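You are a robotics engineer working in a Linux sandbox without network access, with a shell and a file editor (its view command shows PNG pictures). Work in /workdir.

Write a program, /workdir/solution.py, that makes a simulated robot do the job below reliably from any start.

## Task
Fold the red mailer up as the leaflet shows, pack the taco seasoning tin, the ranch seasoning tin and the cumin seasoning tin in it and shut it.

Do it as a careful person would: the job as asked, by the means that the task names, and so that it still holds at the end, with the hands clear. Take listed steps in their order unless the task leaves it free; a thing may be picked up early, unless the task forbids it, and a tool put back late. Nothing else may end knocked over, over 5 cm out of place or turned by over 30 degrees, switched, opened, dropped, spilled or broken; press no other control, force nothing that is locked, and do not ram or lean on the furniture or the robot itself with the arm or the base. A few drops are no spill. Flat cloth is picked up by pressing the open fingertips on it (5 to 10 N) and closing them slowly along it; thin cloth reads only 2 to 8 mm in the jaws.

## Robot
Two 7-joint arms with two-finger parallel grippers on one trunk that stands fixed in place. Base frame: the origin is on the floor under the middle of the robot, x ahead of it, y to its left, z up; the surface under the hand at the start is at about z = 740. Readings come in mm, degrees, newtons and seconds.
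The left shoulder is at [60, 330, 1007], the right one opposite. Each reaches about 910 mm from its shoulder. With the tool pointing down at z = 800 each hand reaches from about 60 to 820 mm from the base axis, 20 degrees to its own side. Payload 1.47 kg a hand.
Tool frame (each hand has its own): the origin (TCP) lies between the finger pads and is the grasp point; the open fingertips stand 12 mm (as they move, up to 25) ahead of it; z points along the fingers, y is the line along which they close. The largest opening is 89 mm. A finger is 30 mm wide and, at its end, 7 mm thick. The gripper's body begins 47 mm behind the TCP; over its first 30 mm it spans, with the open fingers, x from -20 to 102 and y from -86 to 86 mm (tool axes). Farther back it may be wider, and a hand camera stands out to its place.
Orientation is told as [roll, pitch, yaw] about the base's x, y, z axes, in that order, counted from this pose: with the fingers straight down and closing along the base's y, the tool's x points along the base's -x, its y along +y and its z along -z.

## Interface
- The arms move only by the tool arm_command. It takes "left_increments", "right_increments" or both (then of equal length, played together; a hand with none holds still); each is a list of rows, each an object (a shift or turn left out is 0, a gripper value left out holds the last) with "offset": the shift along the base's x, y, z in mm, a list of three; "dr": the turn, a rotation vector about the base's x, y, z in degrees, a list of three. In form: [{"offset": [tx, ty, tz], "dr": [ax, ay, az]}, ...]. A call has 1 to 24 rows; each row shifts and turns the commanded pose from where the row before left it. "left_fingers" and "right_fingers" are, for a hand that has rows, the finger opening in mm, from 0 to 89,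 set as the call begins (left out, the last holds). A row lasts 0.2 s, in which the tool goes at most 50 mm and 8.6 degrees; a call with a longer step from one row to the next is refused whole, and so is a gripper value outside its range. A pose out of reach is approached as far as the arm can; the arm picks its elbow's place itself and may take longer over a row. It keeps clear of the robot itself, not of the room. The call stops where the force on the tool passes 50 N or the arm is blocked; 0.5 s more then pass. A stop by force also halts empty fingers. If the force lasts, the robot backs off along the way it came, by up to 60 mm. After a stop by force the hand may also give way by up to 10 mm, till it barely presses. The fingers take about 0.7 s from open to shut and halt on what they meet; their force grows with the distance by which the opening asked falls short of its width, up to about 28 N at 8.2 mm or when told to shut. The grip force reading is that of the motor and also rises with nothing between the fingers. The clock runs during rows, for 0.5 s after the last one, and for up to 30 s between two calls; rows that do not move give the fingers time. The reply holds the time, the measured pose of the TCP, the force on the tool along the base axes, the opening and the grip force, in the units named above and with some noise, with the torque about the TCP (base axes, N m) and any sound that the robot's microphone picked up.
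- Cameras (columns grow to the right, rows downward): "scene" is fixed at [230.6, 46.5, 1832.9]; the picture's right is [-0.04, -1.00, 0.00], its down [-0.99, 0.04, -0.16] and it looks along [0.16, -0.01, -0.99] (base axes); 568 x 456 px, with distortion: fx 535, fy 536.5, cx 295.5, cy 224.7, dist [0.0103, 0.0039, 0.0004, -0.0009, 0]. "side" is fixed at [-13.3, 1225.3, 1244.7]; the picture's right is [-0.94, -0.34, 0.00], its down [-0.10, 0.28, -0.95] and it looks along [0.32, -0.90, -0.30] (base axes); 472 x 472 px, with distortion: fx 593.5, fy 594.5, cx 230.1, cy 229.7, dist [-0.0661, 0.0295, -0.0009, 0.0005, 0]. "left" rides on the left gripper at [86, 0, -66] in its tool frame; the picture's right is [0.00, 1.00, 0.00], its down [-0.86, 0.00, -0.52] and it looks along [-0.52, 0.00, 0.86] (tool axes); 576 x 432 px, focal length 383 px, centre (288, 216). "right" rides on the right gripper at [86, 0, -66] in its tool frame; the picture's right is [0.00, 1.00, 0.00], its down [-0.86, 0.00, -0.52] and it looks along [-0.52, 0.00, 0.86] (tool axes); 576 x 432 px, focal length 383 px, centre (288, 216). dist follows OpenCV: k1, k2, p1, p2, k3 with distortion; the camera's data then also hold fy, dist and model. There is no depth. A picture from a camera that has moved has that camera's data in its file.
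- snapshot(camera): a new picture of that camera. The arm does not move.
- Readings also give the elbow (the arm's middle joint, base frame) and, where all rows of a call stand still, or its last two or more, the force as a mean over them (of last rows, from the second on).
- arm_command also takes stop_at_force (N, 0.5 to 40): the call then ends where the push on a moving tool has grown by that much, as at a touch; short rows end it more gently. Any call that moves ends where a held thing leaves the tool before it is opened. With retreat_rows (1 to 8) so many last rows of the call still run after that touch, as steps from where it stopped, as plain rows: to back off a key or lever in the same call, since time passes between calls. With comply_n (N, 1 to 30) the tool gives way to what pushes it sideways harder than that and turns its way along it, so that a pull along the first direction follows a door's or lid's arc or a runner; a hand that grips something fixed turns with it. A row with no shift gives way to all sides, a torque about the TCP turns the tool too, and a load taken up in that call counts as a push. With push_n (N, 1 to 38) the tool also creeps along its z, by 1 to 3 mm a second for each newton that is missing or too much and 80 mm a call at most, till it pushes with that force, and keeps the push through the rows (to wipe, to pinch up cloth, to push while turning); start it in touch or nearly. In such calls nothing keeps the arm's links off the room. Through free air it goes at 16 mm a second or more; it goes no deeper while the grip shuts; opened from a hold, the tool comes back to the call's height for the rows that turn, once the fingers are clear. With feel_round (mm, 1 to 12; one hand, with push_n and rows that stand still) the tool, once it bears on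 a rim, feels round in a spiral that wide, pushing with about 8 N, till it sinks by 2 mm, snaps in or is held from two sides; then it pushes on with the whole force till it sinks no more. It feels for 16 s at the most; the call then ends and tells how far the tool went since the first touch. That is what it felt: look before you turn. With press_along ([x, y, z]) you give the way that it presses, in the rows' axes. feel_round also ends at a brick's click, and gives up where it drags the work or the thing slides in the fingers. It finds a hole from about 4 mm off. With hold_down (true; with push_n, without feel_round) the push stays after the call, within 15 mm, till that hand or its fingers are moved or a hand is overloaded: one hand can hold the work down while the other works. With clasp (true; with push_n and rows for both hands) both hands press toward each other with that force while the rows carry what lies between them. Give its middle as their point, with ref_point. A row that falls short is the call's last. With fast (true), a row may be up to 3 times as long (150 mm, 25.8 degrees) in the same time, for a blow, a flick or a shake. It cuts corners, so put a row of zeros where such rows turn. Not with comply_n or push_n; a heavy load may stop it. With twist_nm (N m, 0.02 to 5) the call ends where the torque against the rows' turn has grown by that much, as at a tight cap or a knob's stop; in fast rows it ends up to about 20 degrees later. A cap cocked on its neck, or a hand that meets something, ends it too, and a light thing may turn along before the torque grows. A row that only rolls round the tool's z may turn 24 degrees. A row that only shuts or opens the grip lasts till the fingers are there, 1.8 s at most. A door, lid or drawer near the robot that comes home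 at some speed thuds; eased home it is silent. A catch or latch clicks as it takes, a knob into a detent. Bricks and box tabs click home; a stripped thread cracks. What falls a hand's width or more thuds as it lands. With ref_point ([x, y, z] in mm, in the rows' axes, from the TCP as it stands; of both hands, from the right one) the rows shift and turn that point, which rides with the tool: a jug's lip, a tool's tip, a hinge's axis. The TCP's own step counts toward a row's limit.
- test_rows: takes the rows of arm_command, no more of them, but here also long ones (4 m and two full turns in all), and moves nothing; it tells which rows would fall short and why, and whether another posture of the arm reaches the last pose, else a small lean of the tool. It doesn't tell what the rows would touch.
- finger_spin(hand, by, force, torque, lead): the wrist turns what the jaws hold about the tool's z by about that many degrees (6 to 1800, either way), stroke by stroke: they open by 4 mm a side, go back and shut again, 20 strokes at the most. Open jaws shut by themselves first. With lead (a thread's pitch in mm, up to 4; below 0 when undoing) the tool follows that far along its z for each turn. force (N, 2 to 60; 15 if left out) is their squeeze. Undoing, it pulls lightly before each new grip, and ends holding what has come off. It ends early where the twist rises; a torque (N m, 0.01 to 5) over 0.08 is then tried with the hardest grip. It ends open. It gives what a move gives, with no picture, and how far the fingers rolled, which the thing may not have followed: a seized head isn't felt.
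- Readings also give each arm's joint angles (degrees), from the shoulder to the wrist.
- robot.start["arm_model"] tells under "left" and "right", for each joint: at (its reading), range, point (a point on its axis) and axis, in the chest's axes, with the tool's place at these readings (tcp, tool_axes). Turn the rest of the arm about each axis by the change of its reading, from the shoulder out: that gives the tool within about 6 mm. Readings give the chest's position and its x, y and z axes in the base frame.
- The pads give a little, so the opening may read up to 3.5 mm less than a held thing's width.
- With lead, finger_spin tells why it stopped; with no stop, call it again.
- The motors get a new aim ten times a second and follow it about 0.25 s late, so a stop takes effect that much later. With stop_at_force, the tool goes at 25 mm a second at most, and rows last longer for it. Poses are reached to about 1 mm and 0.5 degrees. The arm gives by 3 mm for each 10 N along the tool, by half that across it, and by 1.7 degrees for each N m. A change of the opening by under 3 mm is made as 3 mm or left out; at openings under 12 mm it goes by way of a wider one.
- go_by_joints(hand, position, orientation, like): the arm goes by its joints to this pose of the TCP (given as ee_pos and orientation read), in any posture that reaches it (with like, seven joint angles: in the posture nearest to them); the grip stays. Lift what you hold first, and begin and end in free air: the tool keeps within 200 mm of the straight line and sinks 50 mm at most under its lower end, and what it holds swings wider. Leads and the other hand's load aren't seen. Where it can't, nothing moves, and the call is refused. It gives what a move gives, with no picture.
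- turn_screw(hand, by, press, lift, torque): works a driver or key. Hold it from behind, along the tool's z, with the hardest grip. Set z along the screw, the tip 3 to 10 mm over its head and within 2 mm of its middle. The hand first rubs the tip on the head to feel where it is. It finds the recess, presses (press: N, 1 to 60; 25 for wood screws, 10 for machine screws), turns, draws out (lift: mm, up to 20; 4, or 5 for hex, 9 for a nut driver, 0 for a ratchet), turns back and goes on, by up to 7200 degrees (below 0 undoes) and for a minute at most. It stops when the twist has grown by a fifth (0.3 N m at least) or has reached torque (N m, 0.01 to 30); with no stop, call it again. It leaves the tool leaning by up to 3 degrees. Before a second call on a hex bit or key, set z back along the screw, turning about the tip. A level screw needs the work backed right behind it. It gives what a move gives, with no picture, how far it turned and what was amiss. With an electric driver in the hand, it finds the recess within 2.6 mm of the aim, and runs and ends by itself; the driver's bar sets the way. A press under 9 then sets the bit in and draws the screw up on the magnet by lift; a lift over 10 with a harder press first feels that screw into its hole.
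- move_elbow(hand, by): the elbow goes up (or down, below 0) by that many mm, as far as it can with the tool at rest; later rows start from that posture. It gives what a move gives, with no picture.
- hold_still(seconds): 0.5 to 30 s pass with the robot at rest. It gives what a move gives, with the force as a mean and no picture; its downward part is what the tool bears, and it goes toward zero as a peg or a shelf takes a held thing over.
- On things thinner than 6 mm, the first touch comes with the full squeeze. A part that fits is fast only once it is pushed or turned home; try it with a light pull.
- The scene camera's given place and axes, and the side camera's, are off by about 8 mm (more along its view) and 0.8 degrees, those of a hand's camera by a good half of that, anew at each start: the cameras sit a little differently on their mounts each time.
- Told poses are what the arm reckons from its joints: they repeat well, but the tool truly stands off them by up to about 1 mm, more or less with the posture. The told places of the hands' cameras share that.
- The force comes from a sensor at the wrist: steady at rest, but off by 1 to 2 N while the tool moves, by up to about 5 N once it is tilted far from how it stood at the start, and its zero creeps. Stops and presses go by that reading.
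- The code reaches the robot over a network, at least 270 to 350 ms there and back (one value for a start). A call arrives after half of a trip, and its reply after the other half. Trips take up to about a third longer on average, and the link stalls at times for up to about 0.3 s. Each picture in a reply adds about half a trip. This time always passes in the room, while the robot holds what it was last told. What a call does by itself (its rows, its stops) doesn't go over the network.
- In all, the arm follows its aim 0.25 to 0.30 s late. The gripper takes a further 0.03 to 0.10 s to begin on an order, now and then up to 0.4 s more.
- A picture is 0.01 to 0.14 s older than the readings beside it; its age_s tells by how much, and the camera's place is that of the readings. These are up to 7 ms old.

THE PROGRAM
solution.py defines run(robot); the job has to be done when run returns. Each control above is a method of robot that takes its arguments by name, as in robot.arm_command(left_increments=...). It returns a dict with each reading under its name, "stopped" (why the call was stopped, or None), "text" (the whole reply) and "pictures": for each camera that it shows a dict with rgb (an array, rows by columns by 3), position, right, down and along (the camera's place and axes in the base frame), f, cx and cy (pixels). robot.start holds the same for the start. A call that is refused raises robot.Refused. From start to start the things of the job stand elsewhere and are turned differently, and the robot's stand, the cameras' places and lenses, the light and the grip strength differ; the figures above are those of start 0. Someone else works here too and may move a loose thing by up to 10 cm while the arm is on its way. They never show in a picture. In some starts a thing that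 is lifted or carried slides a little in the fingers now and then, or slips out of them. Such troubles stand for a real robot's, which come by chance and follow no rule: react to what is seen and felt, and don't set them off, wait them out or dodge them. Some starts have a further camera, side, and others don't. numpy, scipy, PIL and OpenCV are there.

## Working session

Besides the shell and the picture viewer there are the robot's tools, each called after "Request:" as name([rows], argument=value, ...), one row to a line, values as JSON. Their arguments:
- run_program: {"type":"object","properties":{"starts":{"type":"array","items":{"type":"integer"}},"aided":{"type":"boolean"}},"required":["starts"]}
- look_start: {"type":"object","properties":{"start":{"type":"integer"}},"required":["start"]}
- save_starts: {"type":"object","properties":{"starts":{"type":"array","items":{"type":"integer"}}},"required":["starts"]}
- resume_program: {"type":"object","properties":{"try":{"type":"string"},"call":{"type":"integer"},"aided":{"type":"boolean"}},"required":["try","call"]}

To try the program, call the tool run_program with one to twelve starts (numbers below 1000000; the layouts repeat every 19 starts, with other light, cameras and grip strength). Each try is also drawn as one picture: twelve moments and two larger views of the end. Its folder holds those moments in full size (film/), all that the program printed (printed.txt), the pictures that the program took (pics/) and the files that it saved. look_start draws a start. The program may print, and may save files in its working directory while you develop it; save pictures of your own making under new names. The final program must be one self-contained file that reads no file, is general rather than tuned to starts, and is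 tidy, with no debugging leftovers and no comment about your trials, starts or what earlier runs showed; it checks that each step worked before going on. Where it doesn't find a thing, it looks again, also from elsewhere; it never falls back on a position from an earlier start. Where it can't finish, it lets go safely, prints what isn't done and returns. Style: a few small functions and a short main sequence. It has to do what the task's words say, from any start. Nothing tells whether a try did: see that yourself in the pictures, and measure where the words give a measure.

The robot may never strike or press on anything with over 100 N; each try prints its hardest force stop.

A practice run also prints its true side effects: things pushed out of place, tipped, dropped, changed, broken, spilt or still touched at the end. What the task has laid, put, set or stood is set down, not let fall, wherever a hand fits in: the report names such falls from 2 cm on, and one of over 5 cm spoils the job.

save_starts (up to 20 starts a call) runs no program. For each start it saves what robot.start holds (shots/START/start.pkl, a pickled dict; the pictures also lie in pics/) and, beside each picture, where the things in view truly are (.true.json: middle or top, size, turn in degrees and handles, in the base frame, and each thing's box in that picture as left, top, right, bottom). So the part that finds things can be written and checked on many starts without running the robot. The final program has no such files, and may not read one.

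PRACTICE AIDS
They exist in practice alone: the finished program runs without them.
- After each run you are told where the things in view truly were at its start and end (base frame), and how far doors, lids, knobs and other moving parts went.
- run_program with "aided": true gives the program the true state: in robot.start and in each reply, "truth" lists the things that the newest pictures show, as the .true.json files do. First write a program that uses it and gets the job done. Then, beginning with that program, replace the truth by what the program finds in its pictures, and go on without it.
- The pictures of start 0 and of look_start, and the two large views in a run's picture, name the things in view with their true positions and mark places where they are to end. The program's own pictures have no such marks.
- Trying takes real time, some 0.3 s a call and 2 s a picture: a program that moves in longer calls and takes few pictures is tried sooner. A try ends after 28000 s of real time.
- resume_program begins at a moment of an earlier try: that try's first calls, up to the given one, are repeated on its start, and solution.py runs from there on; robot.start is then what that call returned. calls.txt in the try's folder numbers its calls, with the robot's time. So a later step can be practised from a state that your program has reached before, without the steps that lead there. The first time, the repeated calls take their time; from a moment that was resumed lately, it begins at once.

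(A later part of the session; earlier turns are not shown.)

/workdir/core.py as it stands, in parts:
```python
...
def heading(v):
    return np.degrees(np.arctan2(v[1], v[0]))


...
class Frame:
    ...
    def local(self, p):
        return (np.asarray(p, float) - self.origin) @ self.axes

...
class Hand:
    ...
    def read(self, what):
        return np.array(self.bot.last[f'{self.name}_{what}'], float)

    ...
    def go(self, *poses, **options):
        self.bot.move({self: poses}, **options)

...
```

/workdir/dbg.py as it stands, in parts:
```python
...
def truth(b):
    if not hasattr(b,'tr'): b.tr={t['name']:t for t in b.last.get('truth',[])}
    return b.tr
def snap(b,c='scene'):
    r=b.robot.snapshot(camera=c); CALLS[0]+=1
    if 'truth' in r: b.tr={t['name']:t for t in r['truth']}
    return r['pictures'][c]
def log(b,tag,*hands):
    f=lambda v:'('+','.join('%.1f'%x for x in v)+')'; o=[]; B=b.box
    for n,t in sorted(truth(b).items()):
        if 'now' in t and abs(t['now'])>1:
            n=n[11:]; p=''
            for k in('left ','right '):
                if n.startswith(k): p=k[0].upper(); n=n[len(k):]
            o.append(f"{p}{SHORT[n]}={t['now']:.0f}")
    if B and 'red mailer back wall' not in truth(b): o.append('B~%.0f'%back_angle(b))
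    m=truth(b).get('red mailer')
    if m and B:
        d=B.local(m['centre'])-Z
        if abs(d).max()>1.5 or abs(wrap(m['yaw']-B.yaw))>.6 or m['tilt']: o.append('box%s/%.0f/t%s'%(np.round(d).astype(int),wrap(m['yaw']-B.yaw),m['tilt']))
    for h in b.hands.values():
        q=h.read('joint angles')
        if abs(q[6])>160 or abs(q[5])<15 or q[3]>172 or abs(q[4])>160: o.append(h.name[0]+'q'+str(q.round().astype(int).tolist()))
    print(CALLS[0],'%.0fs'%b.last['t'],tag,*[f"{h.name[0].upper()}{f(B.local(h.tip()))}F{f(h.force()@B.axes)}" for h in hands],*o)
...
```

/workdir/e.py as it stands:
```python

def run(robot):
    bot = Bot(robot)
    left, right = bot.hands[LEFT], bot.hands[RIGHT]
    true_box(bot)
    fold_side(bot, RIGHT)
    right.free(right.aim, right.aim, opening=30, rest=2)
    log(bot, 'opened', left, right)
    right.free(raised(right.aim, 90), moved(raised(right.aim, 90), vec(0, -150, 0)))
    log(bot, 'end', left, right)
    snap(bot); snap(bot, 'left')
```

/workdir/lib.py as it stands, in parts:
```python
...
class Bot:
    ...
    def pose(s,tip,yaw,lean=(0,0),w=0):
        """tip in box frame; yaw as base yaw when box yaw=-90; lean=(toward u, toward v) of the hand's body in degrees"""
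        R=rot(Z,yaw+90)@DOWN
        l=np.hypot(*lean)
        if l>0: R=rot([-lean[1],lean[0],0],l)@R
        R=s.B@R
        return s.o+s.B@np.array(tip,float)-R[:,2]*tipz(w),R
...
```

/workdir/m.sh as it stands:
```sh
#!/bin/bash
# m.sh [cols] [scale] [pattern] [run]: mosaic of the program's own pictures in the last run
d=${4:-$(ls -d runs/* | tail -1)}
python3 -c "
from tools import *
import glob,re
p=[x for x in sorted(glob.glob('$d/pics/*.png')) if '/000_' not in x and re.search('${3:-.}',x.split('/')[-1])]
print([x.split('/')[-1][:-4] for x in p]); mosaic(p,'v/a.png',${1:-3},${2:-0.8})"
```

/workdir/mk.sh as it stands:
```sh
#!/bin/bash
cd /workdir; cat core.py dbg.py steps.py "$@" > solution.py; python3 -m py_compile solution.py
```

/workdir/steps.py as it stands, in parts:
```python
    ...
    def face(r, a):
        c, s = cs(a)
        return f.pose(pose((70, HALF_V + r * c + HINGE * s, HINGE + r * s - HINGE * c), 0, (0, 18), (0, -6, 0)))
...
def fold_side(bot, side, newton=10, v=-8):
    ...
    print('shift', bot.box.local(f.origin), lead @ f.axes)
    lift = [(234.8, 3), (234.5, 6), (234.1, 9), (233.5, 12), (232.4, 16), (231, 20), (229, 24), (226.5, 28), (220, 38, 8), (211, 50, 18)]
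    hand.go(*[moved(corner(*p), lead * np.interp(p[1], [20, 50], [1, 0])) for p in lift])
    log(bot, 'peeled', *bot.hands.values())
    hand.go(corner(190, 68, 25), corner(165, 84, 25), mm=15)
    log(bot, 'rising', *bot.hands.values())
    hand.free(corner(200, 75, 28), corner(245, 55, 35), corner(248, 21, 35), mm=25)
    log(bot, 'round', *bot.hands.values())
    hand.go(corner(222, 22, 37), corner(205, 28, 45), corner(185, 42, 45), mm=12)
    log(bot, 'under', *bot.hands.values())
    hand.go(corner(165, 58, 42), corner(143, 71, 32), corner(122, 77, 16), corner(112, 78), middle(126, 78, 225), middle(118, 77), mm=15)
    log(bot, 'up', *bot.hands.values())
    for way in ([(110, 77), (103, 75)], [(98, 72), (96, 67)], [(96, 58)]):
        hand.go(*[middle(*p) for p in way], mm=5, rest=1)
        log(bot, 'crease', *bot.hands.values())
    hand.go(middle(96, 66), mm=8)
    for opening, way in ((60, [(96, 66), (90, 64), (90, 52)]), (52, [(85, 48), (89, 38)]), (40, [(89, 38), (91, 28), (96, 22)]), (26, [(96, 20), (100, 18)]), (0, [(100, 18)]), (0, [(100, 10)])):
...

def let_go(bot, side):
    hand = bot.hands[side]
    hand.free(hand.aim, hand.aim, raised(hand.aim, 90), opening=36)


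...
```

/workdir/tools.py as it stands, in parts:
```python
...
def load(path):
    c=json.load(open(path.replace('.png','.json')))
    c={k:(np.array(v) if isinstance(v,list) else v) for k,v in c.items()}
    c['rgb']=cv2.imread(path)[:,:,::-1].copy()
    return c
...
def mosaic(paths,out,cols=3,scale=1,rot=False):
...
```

```bash
cd /workdir && head -16 runs/032_start11/printed.txt | cut -c1-220; python3 -c "
from tools import *
import glob
mosaic(sorted(glob.glob('runs/032_start11/film/*.png'))[7:11],'v/a.png',2,1.0)"
```

```text
5 211s push L(-100.7,4.5,3.7)F(-0.7,0.8,14.1) R(248.6,-7.2,0.3)F(5.4,0.9,3.3) B=92 F=92 Lbe=89 Lfe=89 Lid=-1
6 212s push L(-101.4,4.4,3.5)F(-2.0,0.8,14.6) R(248.1,-7.8,0.0)F(9.3,-0.0,2.8) B=92 F=92 Lbe=89 Lfe=89 Lid=-1
7 213s push L(-102.0,4.3,3.6)F(-3.3,0.7,15.4) R(247.3,-8.8,0.2)F(9.4,0.4,0.2) B=92 F=92 Lbe=89 Lfe=89 Lid=-1 box[-2 -1  0]/0/t0
shift [-1.22112634e+00  2.74496666e-14  0.00000000e+00] [-6.25726221 -0.06427259  1.69154487]
8 216s peeled L(-102.9,4.3,3.7)F(-4.4,1.0,14.5) R(224.8,-8.5,45.5)F(3.5,-0.8,0.9) B=92 F=92 Lbe=89 Lfe=89 Rfe=93 Ri=29 Ro=3 box[-3 -1  0]/0/t0
9 218s rising L(-102.9,4.3,3.7)F(-4.4,0.7,15.7) R(176.9,-8.5,77.0)F(1.1,0.0,-0.4) B=92 F=92 Lbe=89 Lfe=89 Rfe=93 Ri=59 Ro=18 box[-3 -1  1]/0/t0
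10 221s round L(-102.8,4.3,3.7)F(-3.8,0.6,15.3) R(258.9,-8.0,12.8)F(0.0,0.0,-0.3) B=92 F=92 Lbe=89 Lfe=89 Lid=-1 Ri=27 Ro=2 box[-3 -1  0]/0/t0
11 223s under L(-102.7,4.3,3.7)F(-4.0,0.7,15.8) R(195.0,-8.8,31.0)F(1.5,0.6,-0.3) B=92 F=92 Lbe=90 Lfe=89 Rfe=93 Ri=38 Ro=12 box[-3 -1  1]/0/t0
12 228s up L(-102.5,4.3,3.7)F(-3.6,0.7,14.8) R(117.7,-8.6,77.1)F(1.4,0.9,2.2) B=92 Lbe=90 Lfe=89 Rbe=92 Rfe=93 Ri=74 Ro=58 box[-2 -1  0]/0/t0
13 230s crease L(-102.4,4.4,3.7)F(-3.2,0.9,14.7) R(102.1,-8.3,75.5)F(0.6,1.3,2.3) B=92 Lbe=90 Lfe=89 Rbe=92 Rfe=93 Ri=80 Ro=69 box[-2 -1  0]/0/t0
14 232s crease L(-102.4,4.4,3.7)F(-3.7,0.4,15.8) R(94.6,-8.3,67.9)F(1.1,0.6,3.7) B=92 Lbe=90 Lfe=89 Rbe=92 Rfe=93 Ri=97 Ro=74 box[-2 -1  0]/0/t0
15 233s crease L(-102.4,4.3,3.7)F(-3.3,1.3,14.6) R(93.5,-8.0,64.8)F(2.2,-4.5,15.9) B=92 Lbe=90 Lfe=89 Rbe=89 Rfe=93 Ri=104 Ro=75 box[-2 -1  0]/0/t0
17 236s roll 64.4 L(-102.4,4.3,3.7)F(-2.9,1.7,13.8) R(92.7,-7.9,60.9)F(10.1,-7.0,22.2) B=92 Lbe=90 Lfe=89 Rbe=89 Rfe=90 Ri=104 Ro=58 box[-2 -1  0]/0/t0
   TEXT stopped in row 4 (right hand): the force on the tool passed its limit at 55 N (the readings are from after the stop); the commanded pose is now the measured one
18 238s roll 60.9 L(-103.7,5.7,3.7)F(-1.5,-0.0,2.2) R(91.5,-7.2,61.3)F(2.3,-0.7,2.8) B=92 Lbe=90 Lfe=89 Rbe=88 Rfe=90 Ri=99 Ro=53 box[-4  0  0]/0/t0
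   TEXT stopped in row 4 (right hand): the force on the tool passed its limit at 60 N (the readings are from after the stop); the commanded pose is now the measured one
```

View /workdir/v/a.png

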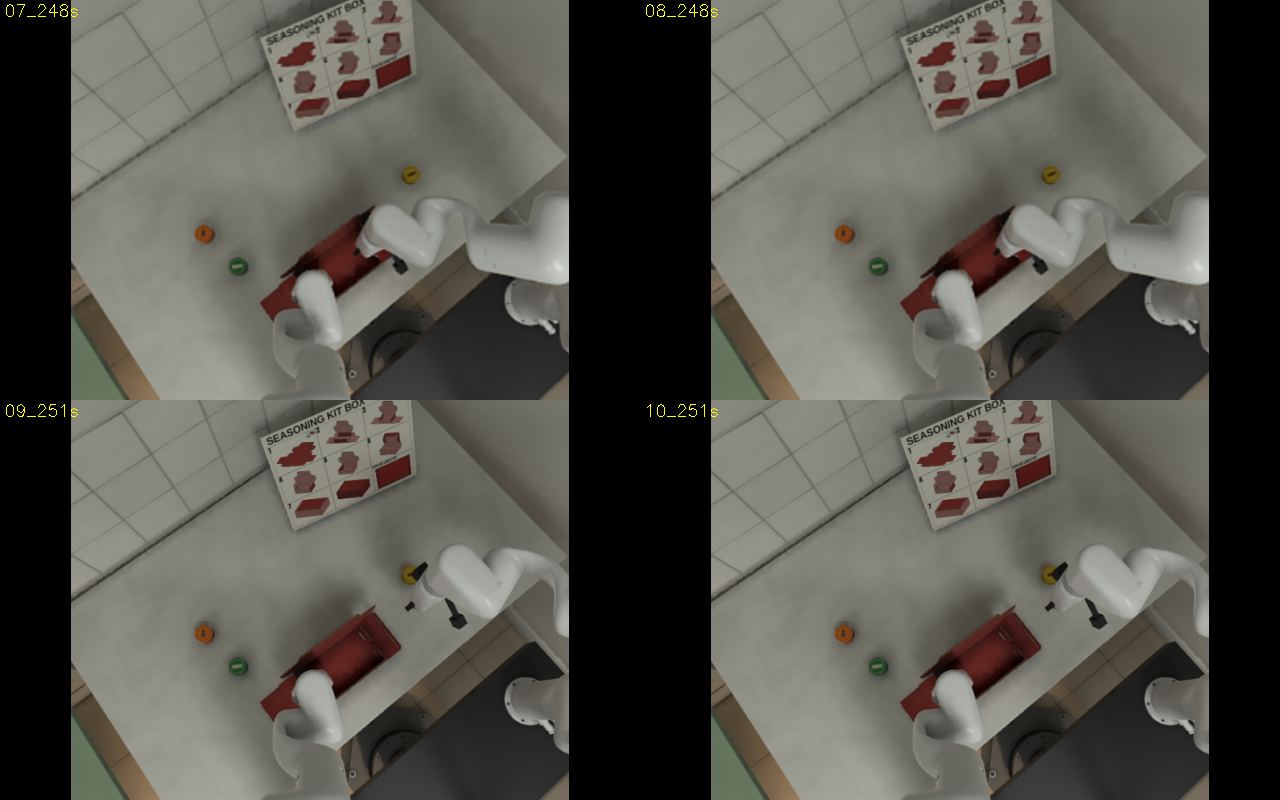

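```bash
cd /workdir
python3 - <<'E'
s=open('steps.py').read()
a=s.index("    hand.go(corner(222, 22, 37)"); b=s.index('def let_go')
s=s[:a]+'''    hand.go(corner(222, 22, 37), corner(205, 25, 43), corner(180, 27, 45), corner(154, 30, 45), mm=12)
    log(bot, 'under', *bot.hands.values())
    hand.go(corner(143, 40, 42), corner(131, 49, 34), corner(118, 54, 24), corner(104, 57, 15), mm=15)
    log(bot, 'up', *bot.hands.values())
    end = lambda u, z, lean: f.pose(pose((u, v, z), 180, (lean, 0)))
    for way in ([corner(103, 76, 24), end(108, 80, 30), end(103, 71, 30)], [end(92, 62, 30)], [end(92, 56, 15), end(95, 54, 0)], [end(93, 66, 0), middle(90, 68, 225), middle(88, 70)]):
        hand.go(*way, mm=5, rest=1)
        log(bot, 'crease', *bot.hands.values())
    for opening, way in ((76, [(88, 73), (92, 74), (95, 74), (95, 74)]), (76, [(95, 54)]), (52, [(83, 54), (83, 46), (89, 38)]), (40, [(89, 38), (91, 28), (96, 22)]), (26, [(96, 20), (100, 18)]), (0, [(100, 18)]), (0, [(100, 10)])):
        try:
            hand.go(*[middle(*p) for p in way], opening=opening, mm=8, rest=1 + 2 * (opening == 0))
        except Stopped as why:
            if 'held' not in str(why):
                break
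        log(bot, 'roll %.1f' % hand.read('width'), *bot.hands.values())
    snap(bot, hand.name)


'''+s[b:]
open('steps.py','w').write(s)
E
./mk.sh e.py
```

```text
(no output)
```

Request:
resume_program(try="030_start11", call=69, aided=true)

```text
start 11: the program ran to its end; ended at 256 s after 28 calls; force stops 0; side effects: kit box is still touched; kit box left front ear is still touched; kit box left back ear is still touched; kit box left side is still touched; picture: runs/033_start11/film.png
truly, at the start (base frame, mm): red mailer middle [448.0, 17.0, 741.0], turned -97.0 degrees; taco seasoning tin middle [744.0, 251.0, 757.0], turned -36.0 degrees; red mailer inside top [452.0, 16.0, 743.0], turned -97.0 degrees; ranch seasoning tin middle [614.0, 229.0, 757.0], turned -119.0 degrees; cumin seasoning tin middle [521.0, -308.0, 757.0], turned 75.0 degrees; red mailer right wall top middle [427.0, -152.0, 741.0], turned to 0.0 degrees (shut 90.0, open 0.0); red mailer right inner wall middle [423.0, -186.0, 741.0], turned to 0.0 degrees (shut 90.0, open 0.0); red mailer right outer wall middle [431.0, -117.0, 741.0], turned to 0.0 degrees (shut 90.0, open 0.0); red mailer right back ear middle [523.0, -121.0, 741.0], turned to 0.0 degrees (shut 90.0, open 0.0); red mailer right front ear middle [341.0, -99.0, 741.0], turned to -0.0 degrees (shut 90.0, open 0.0); red mailer right lid wing middle [618.0, -120.0, 741.0], turned to 0.0 degrees (shut 90.0, open 0.0); red mailer back wall middle [540.0, 6.0, 741.0], turned to -0.0 degrees (shut 90.0, open 0.0); red mailer front wall middle [355.0, 28.0, 741.0], turned to 0.0 degrees (shut 90.0, open 0.0); red mailer lid middle [631.0, -5.0, 741.0], turned to -0.0 degrees (shut 90.0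, open 0.0); red mailer left outer wall middle [464.0, 151.0, 741.0], turned to 0.0 degrees (shut 90.0, open 0.0); red mailer left back ear middle [554.0, 132.0, 741.0], turned to 0.0 degrees (shut 90.0, open 0.0)
truly, at the end (base frame, mm): red mailer middle [440.0, 2.0, 741.0], turned -91.0 degrees; taco seasoning tin middle [744.0, 251.0, 757.0], turned -36.0 degrees; red mailer inside top [444.0, 2.0, 743.0], turned -91.0 degrees; ranch seasoning tin middle [614.0, 229.0, 757.0], turned -119.0 degrees; cumin seasoning tin middle [521.0, -308.0, 757.0], turned 75.0 degrees; red mailer left back ear middle [475.0, 101.0, 771.0], turned to 90.0 degrees (shut 90.0, open 0.0); red mailer left front ear middle [409.0, 103.0, 771.0], turned to 89.8 degrees (shut 90.0, open 0.0); red mailer left outer wall middle [443.0, 137.0, 742.0], turned to 0.3 degrees (shut 90.0, open 0.0); red mailer left wall top middle [444.0, 172.0, 742.0], turned to -0.3 degrees (shut 90.0, open 0.0); red mailer left inner wall middle [444.0, 206.0, 742.0], turned to 0.2 degrees (shut 90.0, open 0.0); red mailer left lid wing middle [502.0, 116.0, 865.0], turned to 0.1 degrees (shut 90.0, open 0.0); red mailer back wall middle [501.0, 1.0, 773.0], turned to 91.6 degrees (shut 90.0, open 0.0); red mailer front wall middle [379.0, 3.0, 773.0], turned to 91.6 degrees (shut 90.0, open 0.0); red mailer right wall top middle [437.0, -141.0, 794.0], turned to 40.0 degrees (shut 90.0, open 0.0); red mailer right inner wall middle [438.0, -112.0, 811.0], turned to 63.7 degrees (shut 90.0, open 0.0); red mailer right lid wing middle [498.0, -115.0, 865.0], turned to -1.5 degrees (shut 90.0, open 0.0)
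truly, parts that move: red mailer right wall top turns from 90 (shut) to 0 (open) degrees: 0 at the start, 0 to 68.9 on the way, 40 at the end; red mailer right inner wall turns from 90 (shut) to 0 (open) degrees: 0 at the start, 0 to 111.2 on the way, 63.7 at the end; red mailer right outer wall turns from 90 (shut) to 0 (open) degrees: 0 at the start, 0 to 90.6 on the way, 89.6 at the end; red mailer right back ear turns from 90 (shut) to 0 (open) degrees: 0 at the start, 0 to 93.9 on the way, 89.6 at the end; red mailer right front ear turns from 90 (shut) to 0 (open) degrees: -0 at the start, -0 to 94.7 on the way, 89.6 at the end; red mailer right lid wing turns from 90 (shut) to 0 (open) degrees: 0 at the start, -1.5 to 0 on the way, -1.5 at the end; red mailer back wall turns from 90 (shut) to 0 (open) degrees: -0 at the start, -0 to 92.2 on the way, 91.6 at the end; red mailer front wall turns from 90 (shut) to 0 (open) degrees: 0 at the start, 0 to 92.1 on the way, 91.6 at the end

9 218s rising L(-103.0,4.4,3.7)F(-5.0,0.3,16.0) R(177.4,-8.8,78.1)F(1.5,0.6,-0.1) B=92 F=92 Lbe=89 Lfe=89 Rfe=93 Ri=44 Ro=21 box[-3  0  1]/0/t0
10 221s round L(-102.8,4.4,3.7)F(-4.7,-0.1,16.4) R(259.5,-8.1,12.2)F(-0.1,-0.0,-0.4) B=92 F=92 Lbe=90 Lfe=89 Lid=-1 Ri=18 Ro=4 box[-3 -1  0]/0/t0
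11 224s under L(-102.7,4.4,3.7)F(-4.7,0.4,15.9) R(166.7,-8.2,20.0)F(7.3,-0.9,2.0) B=92 Lbe=90 Lfe=89 Rbe=92 Rfe=93 Ri=16 Ro=29 box[-3 -1  0]/0/t0
12 226s up L(-102.9,4.4,3.7)F(-4.6,0.6,15.5) R(117.2,-7.2,59.0)F(3.8,-3.0,12.0) B=92 Lbe=90 Lfe=89 Rbe=90 Rfe=93 Ri=5 Ro=89 box[-3  0  0]/0/t0
13 229s crease L(-102.5,4.3,3.7)F(-4.2,0.4,16.3) R(101.5,-7.4,74.4)F(3.2,-1.6,5.6) B=92 Lbe=90 Lfe=90 Rbe=90 Rfe=93 Ri=36 Ro=90 box[-2 -1  0]/0/t0
14 231s crease L(-102.6,4.3,3.9)F(-4.9,0.2,16.4) R(94.7,-6.2,70.5)F(12.6,-6.2,18.9) B=92 Lbe=90 Lfe=90 Rbe=94 Rfe=95 Ri=19 Ro=91 box[-3  0  0]/0/t0
15 233s crease L(-102.5,4.4,3.9)F(-4.2,0.5,15.9) R(92.7,-5.1,68.2)F(9.7,-6.6,28.9) B=92 Lbe=90 Lfe=90 Rbe=91 Rfe=93 Ri=26 Ro=90 box[-3  0  0]/0/t0
16 237s crease L(-102.3,4.4,3.9)F(-4.4,-0.5,17.0) R(86.4,-8.7,69.9)F(0.4,0.0,0.6) B=92 Lbe=90 Lfe=90 Rbe=90 Rfe=93 Ri=26 Ro=90 box[-3  0  0]/0/t0
17 239s roll 75.9 L(-102.1,4.4,3.9)F(-4.2,-0.6,17.0) R(93.2,-9.3,73.7)F(-0.8,0.5,0.8) B=92 Lbe=90 Lfe=90 Rbe=90 Rfe=93 Ri=29 Ro=90 box[-3  0  0]/0/t0
18 240s roll 75.9 L(-101.9,4.4,4.0)F(-3.4,-0.2,16.8) R(93.4,-8.4,54.4)F(-0.0,0.1,2.7) B=91 Lbe=90 Lfe=90 Rbe=90 Rfe=93 Ri=44 Ro=90 box[-3  0  0]/0/t0
19 242s roll 52.5 L(-101.5,4.5,3.9)F(-2.7,0.6,15.9) R(86.6,-8.8,38.3)F(-2.4,0.9,1.1) F=91 Lbe=90 Lfe=90 Rbe=90 Rfe=93 Ri=60 Ro=90 B~91 box[-3  0  0]/0/t0
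20 244s roll 39.5 L(-101.3,4.4,3.9)F(-2.8,0.1,16.1) R(94.1,-9.1,21.7)F(-1.4,0.5,1.3) F=91 Lbe=90 Lfe=90 Rbe=90 Rfe=93 Ri=86 Ro=90 B~91 box[-2 -1  0]/0/t0
21 246s roll 25.9 L(-101.1,4.4,3.9)F(-2.3,0.2,16.2) R(97.9,-9.4,17.4)F(-1.3,-0.3,0.8) F=91 Lbe=90 Lfe=90 Rbe=90 Rfe=92 Ri=99 Ro=90 B~91 box[-2 -1  0]/0/t0
22 248s roll 9.1 L(-100.8,4.3,3.9)F(-1.7,-0.5,16.6) R(98.9,-8.8,17.0)F(2.5,0.0,0.8) F=91 Lbe=90 Lfe=90 Rbe=90 Rfe=90 Ri=111 Ro=90 B~91
23 249s roll 9.1 L(-100.8,4.3,3.9)F(-1.2,0.9,14.6) R(98.9,-8.7,16.9)F(6.0,-6.5,18.8) F=91 Lbe=90 Lfe=90 Rbe=90 Rfe=90 Ri=111 Ro=90 B~91
25 252s opened L(-100.8,4.2,3.9)F(-1.1,0.2,15.5) R(98.6,-9.0,9.4)F(-1.3,0.9,-0.1) F=91 Lbe=90 Lfe=90 Rbe=90 Rfe=90 Ri=104 Ro=90 Rt=64 B~70
26 255s end L(-100.6,4.3,3.7)F(-1.1,0.2,15.3) R(248.8,-5.9,99.2)F(-0.1,0.2,-0.5) B=92 F=92 Lbe=90 Lfe=90 Lid=-1 Ri=64 Rt=40 rq[43, -9, -31, 144, -7, 44, -161]
```

```bash
cd /workdir && head -12 runs/033_start11/printed.txt | cut -c1-220
```

```text
5 211s push L(-100.7,4.5,3.7)F(-0.8,1.2,14.8) R(248.7,-7.5,0.3)F(4.2,0.6,0.8) B=92 F=92 Lbe=89 Lfe=89 Lid=-1
6 212s push L(-101.1,4.4,3.7)F(-1.7,0.9,14.6) R(248.2,-7.7,0.2)F(8.9,-0.3,2.4) B=92 F=92 Lbe=89 Lfe=89 Lid=-1
7 214s push L(-101.6,4.2,3.6)F(-2.6,0.9,14.9) R(247.8,-8.2,0.3)F(8.7,0.1,0.3) B=92 F=92 Lbe=89 Lfe=89 Lid=-1
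shift [-1.06849606e+00  1.49552811e-14  0.00000000e+00] [-6.24324531  0.40845508  0.84154487]
8 217s peeled L(-103.1,4.4,3.7)F(-5.7,0.1,16.8) R(225.3,-8.1,45.6)F(4.0,-1.3,0.9) B=92 F=92 Lbe=89 Lfe=89 Rfe=93 Ri=25 Ro=3 box[-3  0  0]/0/t0
9 218s rising L(-103.0,4.4,3.7)F(-5.0,0.3,16.0) R(177.4,-8.8,78.1)F(1.5,0.6,-0.1) B=92 F=92 Lbe=89 Lfe=89 Rfe=93 Ri=44 Ro=21 box[-3  0  1]/0/t0
10 221s round L(-102.8,4.4,3.7)F(-4.7,-0.1,16.4) R(259.5,-8.1,12.2)F(-0.1,-0.0,-0.4) B=92 F=92 Lbe=90 Lfe=89 Lid=-1 Ri=18 Ro=4 box[-3 -1  0]/0/t0
11 224s under L(-102.7,4.4,3.7)F(-4.7,0.4,15.9) R(166.7,-8.2,20.0)F(7.3,-0.9,2.0) B=92 Lbe=90 Lfe=89 Rbe=92 Rfe=93 Ri=16 Ro=29 box[-3 -1  0]/0/t0
12 226s up L(-102.9,4.4,3.7)F(-4.6,0.6,15.5) R(117.2,-7.2,59.0)F(3.8,-3.0,12.0) B=92 Lbe=90 Lfe=89 Rbe=90 Rfe=93 Ri=5 Ro=89 box[-3  0  0]/0/t0
13 229s crease L(-102.5,4.3,3.7)F(-4.2,0.4,16.3) R(101.5,-7.4,74.4)F(3.2,-1.6,5.6) B=92 Lbe=90 Lfe=90 Rbe=90 Rfe=93 Ri=36 Ro=90 box[-2 -1  0]/0/t0
14 231s crease L(-102.6,4.3,3.9)F(-4.9,0.2,16.4) R(94.7,-6.2,70.5)F(12.6,-6.2,18.9) B=92 Lbe=90 Lfe=90 Rbe=94 Rfe=95 Ri=19 Ro=91 box[-3  0  0]/0/t0
15 233s crease L(-102.5,4.4,3.9)F(-4.2,0.5,15.9) R(92.7,-5.1,68.2)F(9.7,-6.6,28.9) B=92 Lbe=90 Lfe=90 Rbe=91 Rfe=93 Ri=26 Ro=90 box[-3  0  0]/0/t0
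```

```bash
cd /workdir && ls runs/033_start11/pics; python3 -c "
import cv2,glob,json
p=sorted(glob.glob('runs/033_start11/pics/*right.png'))[0]
im=cv2.imread(p)[60:330,180:400]
cv2.imwrite('v/a.png',cv2.resize(im,None,fx=4,fy=4,interpolation=cv2.INTER_CUBIC))
for t in json.load(open('shots/11/pics/000_scene.true.json'))['things']: print({k:v for k,v in t.items() if k!='box'})
"
```

```text
125_right.json
125_right.png
128_scene.json
128_scene.png
129_left.json
129_left.png
{'name': 'red mailer', 'centre': [448.0, 17.0, 741.0], 'size': [206.0, 123.0, 3.0], 'yaw': -97.0, 'tilt': 0, 'foot_top_z': [740.0, 743.0]}
{'name': 'taco seasoning tin', 'centre': [744.0, 251.0, 757.0], 'size': [47.0, 47.0, 34.0], 'yaw': -36.0, 'tilt': 0, 'foot_top_z': [740.0, 774.0]}
{'name': 'red mailer inside', 'top': [452.0, 16.0, 743.0], 'size': [162.0, 96.0], 'yaw': -97.0}
{'name': 'ranch seasoning tin', 'centre': [614.0, 229.0, 757.0], 'size': [47.0, 47.0, 34.0], 'yaw': -119.0, 'tilt': 0, 'foot_top_z': [740.0, 774.0]}
{'name': 'cumin seasoning tin', 'centre': [521.0, -308.0, 757.0], 'size': [47.0, 47.0, 34.0], 'yaw': 75.0, 'tilt': 0, 'foot_top_z': [740.0, 774.0]}
{'name': 'red mailer right wall top', 'centre': [427.0, -152.0, 741.0], 'moves': 'turns', 'axis': [-0.99, 0.12, 0.0], 'pivot': [428.0, -148.0, 741.0], 'now': 0.0, 'shut_open': [90.0, 0.0]}
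{'name': 'red mailer right inner wall', 'centre': [423.0, -186.0, 741.0], 'handles': [[420.0, -209.0, 741.0]], 'moves': 'turns', 'axis': [-0.99, 0.12, 0.0], 'pivot': [427.0, -155.0, 741.0], 'now': 0.0, 'shut_open': [90.0, 0.0]}
{'name': 'red mailer right outer wall', 'centre': [431.0, -117.0, 741.0], 'moves': 'turns', 'axis': [-0.99, 0.12, 0.0], 'pivot': [435.0, -86.0, 741.0], 'now': 0.0, 'shut_open': [90.0, 0.0]}
{'name': 'red mailer right back ear', 'centre': [523.0, -121.0, 741.0], 'handles': [[517.0, -142.0, 741.0]], 'moves': 'turns', 'axis': [-0.99, 0.12, 0.0], 'pivot': [529.0, -94.0, 741.0], 'now': 0.0, 'shut_open': [90.0, 0.0]}
{'name': 'red mailer right front ear', 'centre': [341.0, -99.0, 741.0], 'handles': [[342.0, -121.0, 741.0]], 'moves': 'turns', 'axis': [-0.99, 0.12, 0.0], 'pivot': [342.0, -71.0, 741.0], 'now': -0.0, 'shut_open': [90.0, 0.0]}
{'name': 'red mailer right lid wing', 'centre': [618.0, -120.0, 741.0], 'handles': [[628.0, -144.0, 741.0]], 'moves': 'turns', 'axis': [-0.99, 0.12, 0.0], 'pivot': [618.0, -97.0, 741.0], 'now': 0.0, 'shut_open': [90.0, 0.0]}
{'name': 'red mailer back wall', 'centre': [540.0, 6.0, 741.0], 'moves': 'turns', 'axis': [-0.12, -0.99, 0.0], 'pivot': [509.0, 9.0, 741.0], 'now': -0.0, 'shut_open': [90.0, 0.0]}
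{'name': 'red mailer front wall', 'centre': [355.0, 28.0, 741.0], 'moves': 'turns', 'axis': [0.12, 0.99, 0.0], 'pivot': [386.0, 24.0, 741.0], 'now': 0.0, 'shut_open': [90.0, 0.0]}
{'name': 'red mailer lid', 'centre': [631.0, -5.0, 741.0], 'moves': 'turns', 'axis': [-0.12, -0.99, 0.0], 'pivot': [571.0, 2.0, 741.0], 'now': -0.0, 'shut_open': [90.0, 0.0]}
{'name': 'red mailer left outer wall', 'centre': [464.0, 151.0, 741.0], 'moves': 'turns', 'axis': [0.99, -0.12, 0.0], 'pivot': [460.0, 119.0, 741.0], 'now': 0.0, 'shut_open': [90.0, 0.0]}
{'name': 'red mailer left back ear', 'centre': [554.0, 132.0, 741.0], 'handles': [[553.0, 155.0, 741.0]], 'moves': 'turns', 'axis': [0.99, -0.12, 0.0], 'pivot': [553.0, 105.0, 741.0], 'now': 0.0, 'shut_open': [90.0, 0.0]}
```

View /workdir/v/a.png

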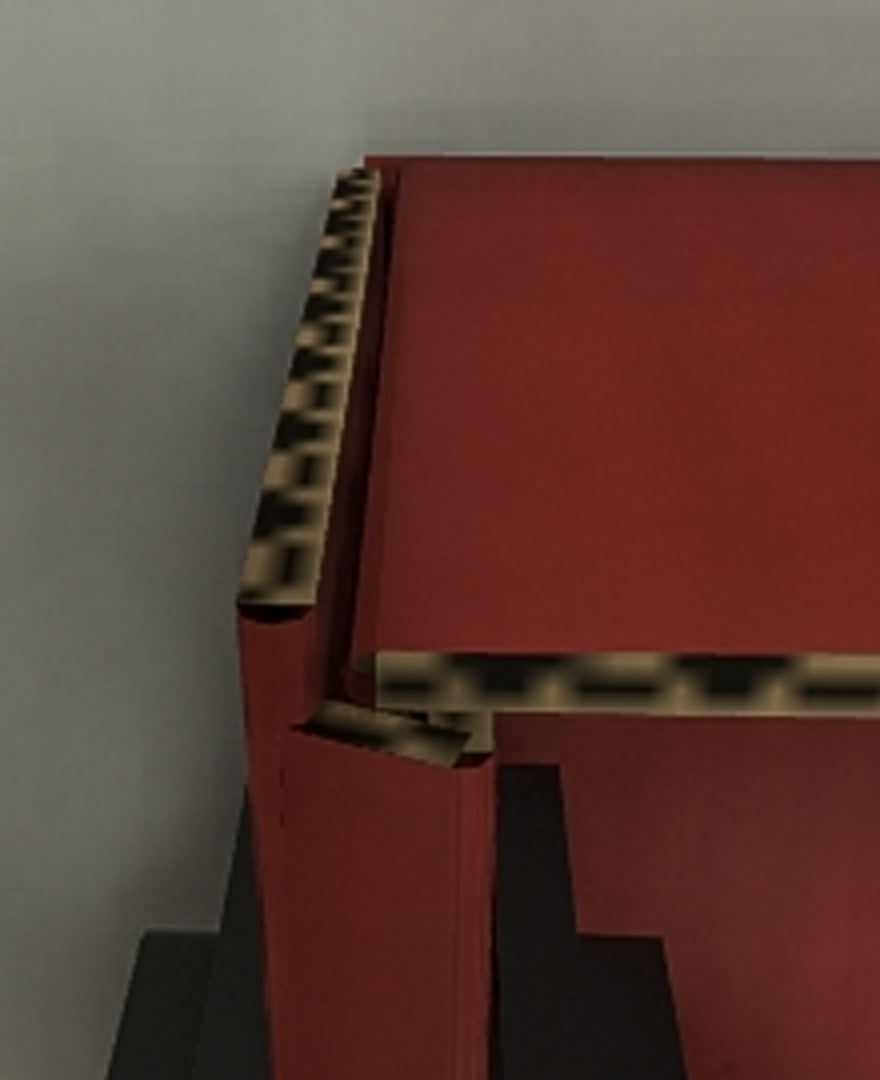

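```bash
cd /workdir
python3 - <<'E'
s=open('dbg.py').read()
s=s.replace("    m=truth(b).get('red mailer')\n","""    for k in('left','right'):
        w=truth(b).get(f'red mailer {k} inner wall')
        if B and w and w['now']>5 and 'handles' in w:
            d=B.local(w['handles'][0])-B.local(w['pivot']); o.append('%ssum~%.0f@%.0f'%(k[0].upper(),heading((d[0]*(1 if k=='right' else -1),d[2]))%360,B.local(w['pivot'])[2]))
    m=truth(b).get('red mailer')
""")
open('dbg.py','w').write(s)
s=open('steps.py').read()
s=s.replace("corner(118, 54, 24), corner(104, 57, 15), mm=15)","corner(118, 55, 28), corner(104, 61, 25), mm=15)")
s=s.replace("[end(92, 56, 15), end(95, 54, 0)], [end(93, 66, 0),","[end(92, 56, 15), end(95, 54, 0)], [end(95, 54, -15)], [end(95, 54, -30)], [end(95, 48, -30)], [end(95, 48, -30)] * 10, [end(93, 60, -15), end(93, 66, 0),")
open('steps.py','w').write(s)
E
./mk.sh e.py
```

```text
(no output)
```

Request:
resume_program(try="030_start11", call=69, aided=true)

```text
start 11: the program ran to its end; ended at 264 s after 32 calls; force stops 0; side effects: kit box is still touched; kit box left front ear is still touched; kit box left back ear is still touched; kit box left side is still touched; picture: runs/034_start11/film.png
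truly, at the start (base frame, mm): red mailer middle [448.0, 17.0, 741.0], turned -97.0 degrees; taco seasoning tin middle [744.0, 251.0, 757.0], turned -36.0 degrees; red mailer inside top [452.0, 16.0, 743.0], turned -97.0 degrees; ranch seasoning tin middle [614.0, 229.0, 757.0], turned -119.0 degrees; cumin seasoning tin middle [521.0, -308.0, 757.0], turned 75.0 degrees; red mailer right wall top middle [427.0, -152.0, 741.0], turned to 0.0 degrees (shut 90.0, open 0.0); red mailer right inner wall middle [423.0, -186.0, 741.0], turned to 0.0 degrees (shut 90.0, open 0.0); red mailer right outer wall middle [431.0, -117.0, 741.0], turned to 0.0 degrees (shut 90.0, open 0.0); red mailer right back ear middle [523.0, -121.0, 741.0], turned to 0.0 degrees (shut 90.0, open 0.0); red mailer right front ear middle [341.0, -99.0, 741.0], turned to -0.0 degrees (shut 90.0, open 0.0); red mailer right lid wing middle [618.0, -120.0, 741.0], turned to 0.0 degrees (shut 90.0, open 0.0); red mailer back wall middle [540.0, 6.0, 741.0], turned to -0.0 degrees (shut 90.0, open 0.0); red mailer front wall middle [355.0, 28.0, 741.0], turned to 0.0 degrees (shut 90.0, open 0.0); red mailer lid middle [631.0, -5.0, 741.0], turned to -0.0 degrees (shut 90.0, open 0.0); red mailer left outer wall middle [464.0, 151.0, 741.0], turned to 0.0 degrees (shut 90.0, open 0.0); red mailer left back ear middle [554.0, 132.0, 741.0], turned to 0.0 degrees (shut 90.0, open 0.0)
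truly, at the end (base frame, mm): red mailer middle [439.0, 0.0, 741.0], turned -91.0 degrees; taco seasoning tin middle [744.0, 251.0, 757.0], turned -36.0 degrees; red mailer inside top [443.0, 0.0, 743.0], turned -91.0 degrees; ranch seasoning tin middle [614.0, 229.0, 757.0], turned -119.0 degrees; cumin seasoning tin middle [521.0, -308.0, 757.0], turned 75.0 degrees; red mailer left back ear middle [475.0, 100.0, 771.0], turned to 89.3 degrees (shut 90.0, open 0.0); red mailer left front ear middle [409.0, 101.0, 771.0], turned to 89.2 degrees (shut 90.0, open 0.0); red mailer left outer wall middle [443.0, 135.0, 742.0], turned to 0.1 degrees (shut 90.0, open 0.0); red mailer left wall top middle [444.0, 170.0, 742.0], turned to -0.2 degrees (shut 90.0, open 0.0); red mailer left inner wall middle [444.0, 204.0, 742.0], turned to 0.2 degrees (shut 90.0, open 0.0); red mailer left lid wing middle [502.0, 114.0, 865.0], turned to 0.1 degrees (shut 90.0, open 0.0); red mailer back wall middle [500.0, -1.0, 773.0], turned to 91.2 degrees (shut 90.0, open 0.0); red mailer front wall middle [379.0, 2.0, 773.0], turned to 91.2 degrees (shut 90.0, open 0.0); red mailer right lid wing middle [497.0, -117.0, 865.0], turned to -1.2 degrees (shut 90.0, open 0.0); red mailer lid middle [499.0, -1.0, 864.0], turned to -1.1 degrees (shut 90.0, open 0.0); red mailer right wall top middle [437.0, -100.0, 806.0], turned to 69.3 degrees (shut 90.0, open 0.0)
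truly, parts that move: red mailer right wall top turns from 90 (shut) to 0 (open) degrees: 0 at the start, 0 to 69.3 on the way, 69.3 at the end; red mailer right inner wall turns from 90 (shut) to 0 (open) degrees: 0 at the start, -4.5 to 111 on the way, 109.7 at the end; red mailer right outer wall turns from 90 (shut) to 0 (open) degrees: 0 at the start, 0 to 90.6 on the way, 90.1 at the end; red mailer right back ear turns from 90 (shut) to 0 (open) degrees: 0 at the start, 0 to 93.5 on the way, 89.7 at the end; red mailer right front ear turns from 90 (shut) to 0 (open) degrees: -0 at the start, -0 to 94.6 on the way, 89.7 at the end; red mailer right lid wing turns from 90 (shut) to 0 (open) degrees: 0 at the start, -1.2 to 0 on the way, -1.2 at the end; red mailer back wall turns from 90 (shut) to 0 (open) degrees: -0 at the start, -0 to 92.2 on the way, 91.2 at the end; red mailer front wall turns from 90 (shut) to 0 (open) degrees: 0 at the start, 0 to 92.1 on the way, 91.2 at the end
be=90 Lfe=90 Rbe=91 Rfe=93 Ri=26 Ro=90 Rsum~181@67 box[-3  0  0]/0/t0
16 234s crease L(-102.3,4.4,4.0)F(-3.8,0.7,16.2) R(90.7,-4.2,67.4)F(5.5,-1.2,25.2) Lbe=91 Lfe=90 Lid=-2 Rbe=90 Rfe=93 Ri=38 Ro=90 B~90 Rsum~196@67 box[-3  0  0]/0/t0
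   TEXT right hand out of reach, approached as far as the arm can: row 2 (row 2: the arm would meet the other arm; short by 2.0 mm and 4.0 degrees)
17 235s crease L(-103.2,4.6,3.8)F(-5.6,0.5,16.1) R(88.6,-4.5,65.6)F(3.3,0.3,21.4) Lbe=90 Lfe=89 Lid=-1 Rbe=90 Rfe=93 Ri=45 Ro=90 B~91 Rsum~205@67 box[-3  0  0]/0/t0
18 237s crease L(-103.5,4.6,3.8)F(-7.2,0.3,17.2) R(88.7,-4.2,65.2)F(6.5,-3.3,31.2) Lbe=89 Lfe=89 Lid=-1 Rbe=90 Rfe=93 Ri=44 Ro=90 B~91 Rsum~206@67 box[-3  0  0]/0/t0
19 240s crease L(-103.5,4.7,3.8)F(-7.0,0.3,17.1) R(89.0,-4.2,65.0)F(6.6,-3.6,31.5) Lbe=89 Lfe=89 Lid=-1 Rbe=90 Rfe=93 Ri=43 Ro=89 B~91 Rsum~205@66 box[-3  0  0]/0/t0
20 245s crease L(-102.6,4.5,3.6)F(-4.2,0.1,16.7) R(88.1,-10.7,71.5)F(0.3,-0.3,2.3) B=92 Lbe=90 Lfe=90 Rbe=90 Rfe=93 Ri=27 Ro=88 Rsum~176@68 box[-3  0  0]/0/t0
21 247s roll 75.6 L(-102.5,4.5,3.6)F(-4.0,0.3,15.7) R(95.1,-9.8,75.0)F(-0.1,0.8,0.5) B=92 Lbe=90 Lfe=90 Rbe=90 Rfe=93 Ri=29 Ro=88 Rsum~175@68 box[-3  0  0]/0/t0
22 248s roll 75.9 L(-102.5,4.4,3.7)F(-3.6,0.4,15.8) R(95.1,-9.6,55.7)F(0.3,0.5,2.0) B=92 Lbe=90 Lfe=90 Rbe=90 Rfe=93 Ri=43 Ro=87 Rsum~198@67 box[-3  0  0]/0/t0
23 250s roll 52.5 L(-101.8,4.5,4.0)F(-3.0,0.2,16.0) R(88.6,-10.7,38.5)F(-2.2,-0.3,1.0) F=91 Lbe=90 Lfe=90 Rbe=90 Rfe=93 Ri=53 Ro=87 B~91 Rsum~220@66 box[-2 -1  0]/0/t0
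24 252s roll 40.9 L(-101.5,4.4,4.0)F(-2.3,0.6,16.2) R(95.1,-9.3,23.6)F(-2.2,1.7,1.9) F=91 Lbe=90 Lfe=90 Rbe=90 Rfe=90 Ri=78 Ro=88 B~91 Rsum~244@66 box[-2 -1  0]/0/t0
25 254s roll 26.2 L(-100.7,4.6,3.8)F(-1.4,0.6,15.5) R(99.7,-11.5,18.8)F(-3.2,-0.3,0.7) F=91 Lbe=90 Lfe=90 Rbe=90 Rfe=90 Ri=93 Ro=89 B~91 Rsum~259@66 box[-1 -2  0]/-1/t0
26 256s roll 9.1 L(-99.5,4.1,4.0)F(1.0,0.4,14.6) R(100.9,-10.5,19.5)F(0.1,0.5,3.9) F=91 Lbe=89 Lfe=89 Rbe=90 Rfe=90 Ri=111 Ro=90 B~91 Rsum~270@67
27 257s roll 9.1 L(-99.6,4.1,4.0)F(0.5,0.7,14.6) R(100.9,-10.4,19.4)F(5.5,-7.0,21.4) F=91 Lbe=89 Lfe=89 Rbe=90 Rfe=90 Ri=111 Ro=90 B~91 Rsum~271@67
29 260s opened L(-99.6,4.0,3.9)F(0.7,0.3,14.8) R(100.7,-10.6,10.5)F(-0.0,0.2,0.2) Lbe=89 Lfe=89 Rbe=90 Rfe=90 Ri=110 Ro=90 Rt=69 B~91 Rsum~269@67 box[ 1 -2  0]/0/t0
30 262s end L(-99.6,4.0,3.9)F(0.2,-0.4,15.8) R(250.4,-8.2,100.9)F(-0.1,-0.0,-0.4) B=91 F=91 Lbe=89 Lfe=89 Lid=-1 Ro=90 Rt=69 box[ 1 -2  0]/0/t0 rq[14, -6, -3, 140, 1, 49, -168]
```

```bash
cd /workdir && sed -n 6,16p runs/034_start11/printed.txt | cut -c1-220
```

```text
9 218s rising L(-103.0,4.4,3.7)F(-5.0,0.3,16.0) R(177.4,-8.8,78.1)F(1.5,0.6,-0.1) B=92 F=92 Lbe=89 Lfe=89 Rfe=93 Ri=44 Ro=21 Rsum~92@29 box[-3  0  1]/0/t0
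10 221s round L(-102.8,4.4,3.7)F(-4.7,-0.1,16.4) R(259.5,-8.1,12.2)F(-0.1,-0.0,-0.4) B=92 F=92 Lbe=90 Lfe=89 Lid=-1 Ri=18 Ro=4 Rsum~31@7 box[-3 -1  0]/0/t0
11 224s under L(-102.7,4.4,3.7)F(-4.7,0.4,15.9) R(166.7,-8.2,20.0)F(7.3,-0.9,2.0) B=92 Lbe=90 Lfe=89 Rbe=92 Rfe=93 Ri=16 Ro=29 Rsum~56@37 box[-3 -1  0]/0/t0
12 226s up L(-102.9,4.4,3.7)F(-4.6,0.6,15.5) R(116.7,-7.5,56.6)F(3.6,0.5,4.1) B=92 Lbe=90 Lfe=89 Rbe=90 Rfe=93 Ri=-4 Ro=89 box[-3  0  0]/0/t0
13 229s crease L(-102.5,4.4,3.6)F(-4.2,0.6,15.9) R(103.2,-7.5,74.0)F(6.0,-1.3,4.3) B=92 Lbe=90 Lfe=90 Rbe=90 Rfe=93 Ri=28 Ro=90 Rsum~134@71 box[-3 -1  0]/0/t0
14 231s crease L(-102.6,4.3,3.8)F(-5.2,0.1,16.7) R(95.0,-6.3,69.8)F(13.4,-5.4,15.9) B=92 Lbe=90 Lfe=90 Rbe=94 Rfe=95 Ri=12 Ro=91 Rsum~155@69 box[-3  0  0]/0/t0
15 233s crease L(-102.7,4.4,3.9)F(-4.9,0.3,16.2) R(93.4,-5.0,68.4)F(11.0,-5.4,27.9) B=92 Lbe=90 Lfe=90 Rbe=91 Rfe=93 Ri=26 Ro=90 Rsum~181@67 box[-3  0  0]/0/t0
16 234s crease L(-102.3,4.4,4.0)F(-3.8,0.7,16.2) R(90.7,-4.2,67.4)F(5.5,-1.2,25.2) Lbe=91 Lfe=90 Lid=-2 Rbe=90 Rfe=93 Ri=38 Ro=90 B~90 Rsum~196@67 box[-3  0  0]/0/t0
   TEXT right hand out of reach, approached as far as the arm can: row 2 (row 2: the arm would meet the other arm; short by 2.0 mm and 4.0 degrees)
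17 235s crease L(-103.2,4.6,3.8)F(-5.6,0.5,16.1) R(88.6,-4.5,65.6)F(3.3,0.3,21.4) Lbe=90 Lfe=89 Lid=-1 Rbe=90 Rfe=93 Ri=45 Ro=90 B~91 Rsum~205@67 box[-3  0  0]/0/t0
18 237s crease L(-103.5,4.6,3.8)F(-7.2,0.3,17.2) R(88.7,-4.2,65.2)F(6.5,-3.3,31.2) Lbe=89 Lfe=89 Lid=-1 Rbe=90 Rfe=93 Ri=44 Ro=90 B~91 Rsum~206@67 box[-3  0  0]/0/t0
```

```bash
cd /workdir && grep -il "sound\|click\|thud" -r runs/*/printed.txt runs/*/calls.txt | head; grep -ih "sound\|click\|thud" -r runs/*/printed.txt | head; python3 -c "
import pickle
s=pickle.load(open('shots/11/start.pkl','rb')); print(s.keys()); print(s['text'][:1500])"; ./m.sh 3 1.0
```

```text
dict_keys(['stopped', 'text', 't', 'left_ee_pos', 'left_orientation', 'left_wrist_force', 'left_ft_torque', 'left_width', 'left_gripper_force', 'left_joint angles', 'left_elbow', 'right_ee_pos', 'right_orientation', 'right_wrist_force', 'right_ft_torque', 'right_width', 'right_gripper_force', 'right_joint angles', 'right_elbow', 'chest position', 'chest axes', 'pictures', 'arm_model'])
t: 0.0
left_ee_pos: [333.7, 622.0, 1039.4]
left_orientation: [-0.1, 0.0, 0.0]
left_wrist_force: [0.0, 0.0, 0.0]
left_ft_torque: [0.0, 0.0, 0.0]
left_width: 88.9
left_gripper_force: 0.0
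left_joint angles: [-55.5, -15.3, 7.6, 120.7, 2.1, 74.6, 131.3]
left_elbow: [50.0, 303.9, 1302.7]
right_ee_pos: [433.5, -161.7, 1003.8]
right_orientation: [0.0, 0.0, 0.0]
right_wrist_force: [0.0, 0.0, 0.0]
right_ft_torque: [0.0, 0.0, 0.0]
right_width: 88.9
right_gripper_force: 0.2
right_joint angles: [83.0, -21.8, -51.6, 123.7, -17.9, 71.2, -140.6]
right_elbow: [91.0, -412.9, 1291.0]
chest position: [0.1, -0.0, 1006.9]
chest axes: [[1.0, 0.0004, 0.0], [-0.0004, 1.0, 0.0], [0.0, 0.0, 1.0]]
['129_right', '133_scene', '134_left']
```

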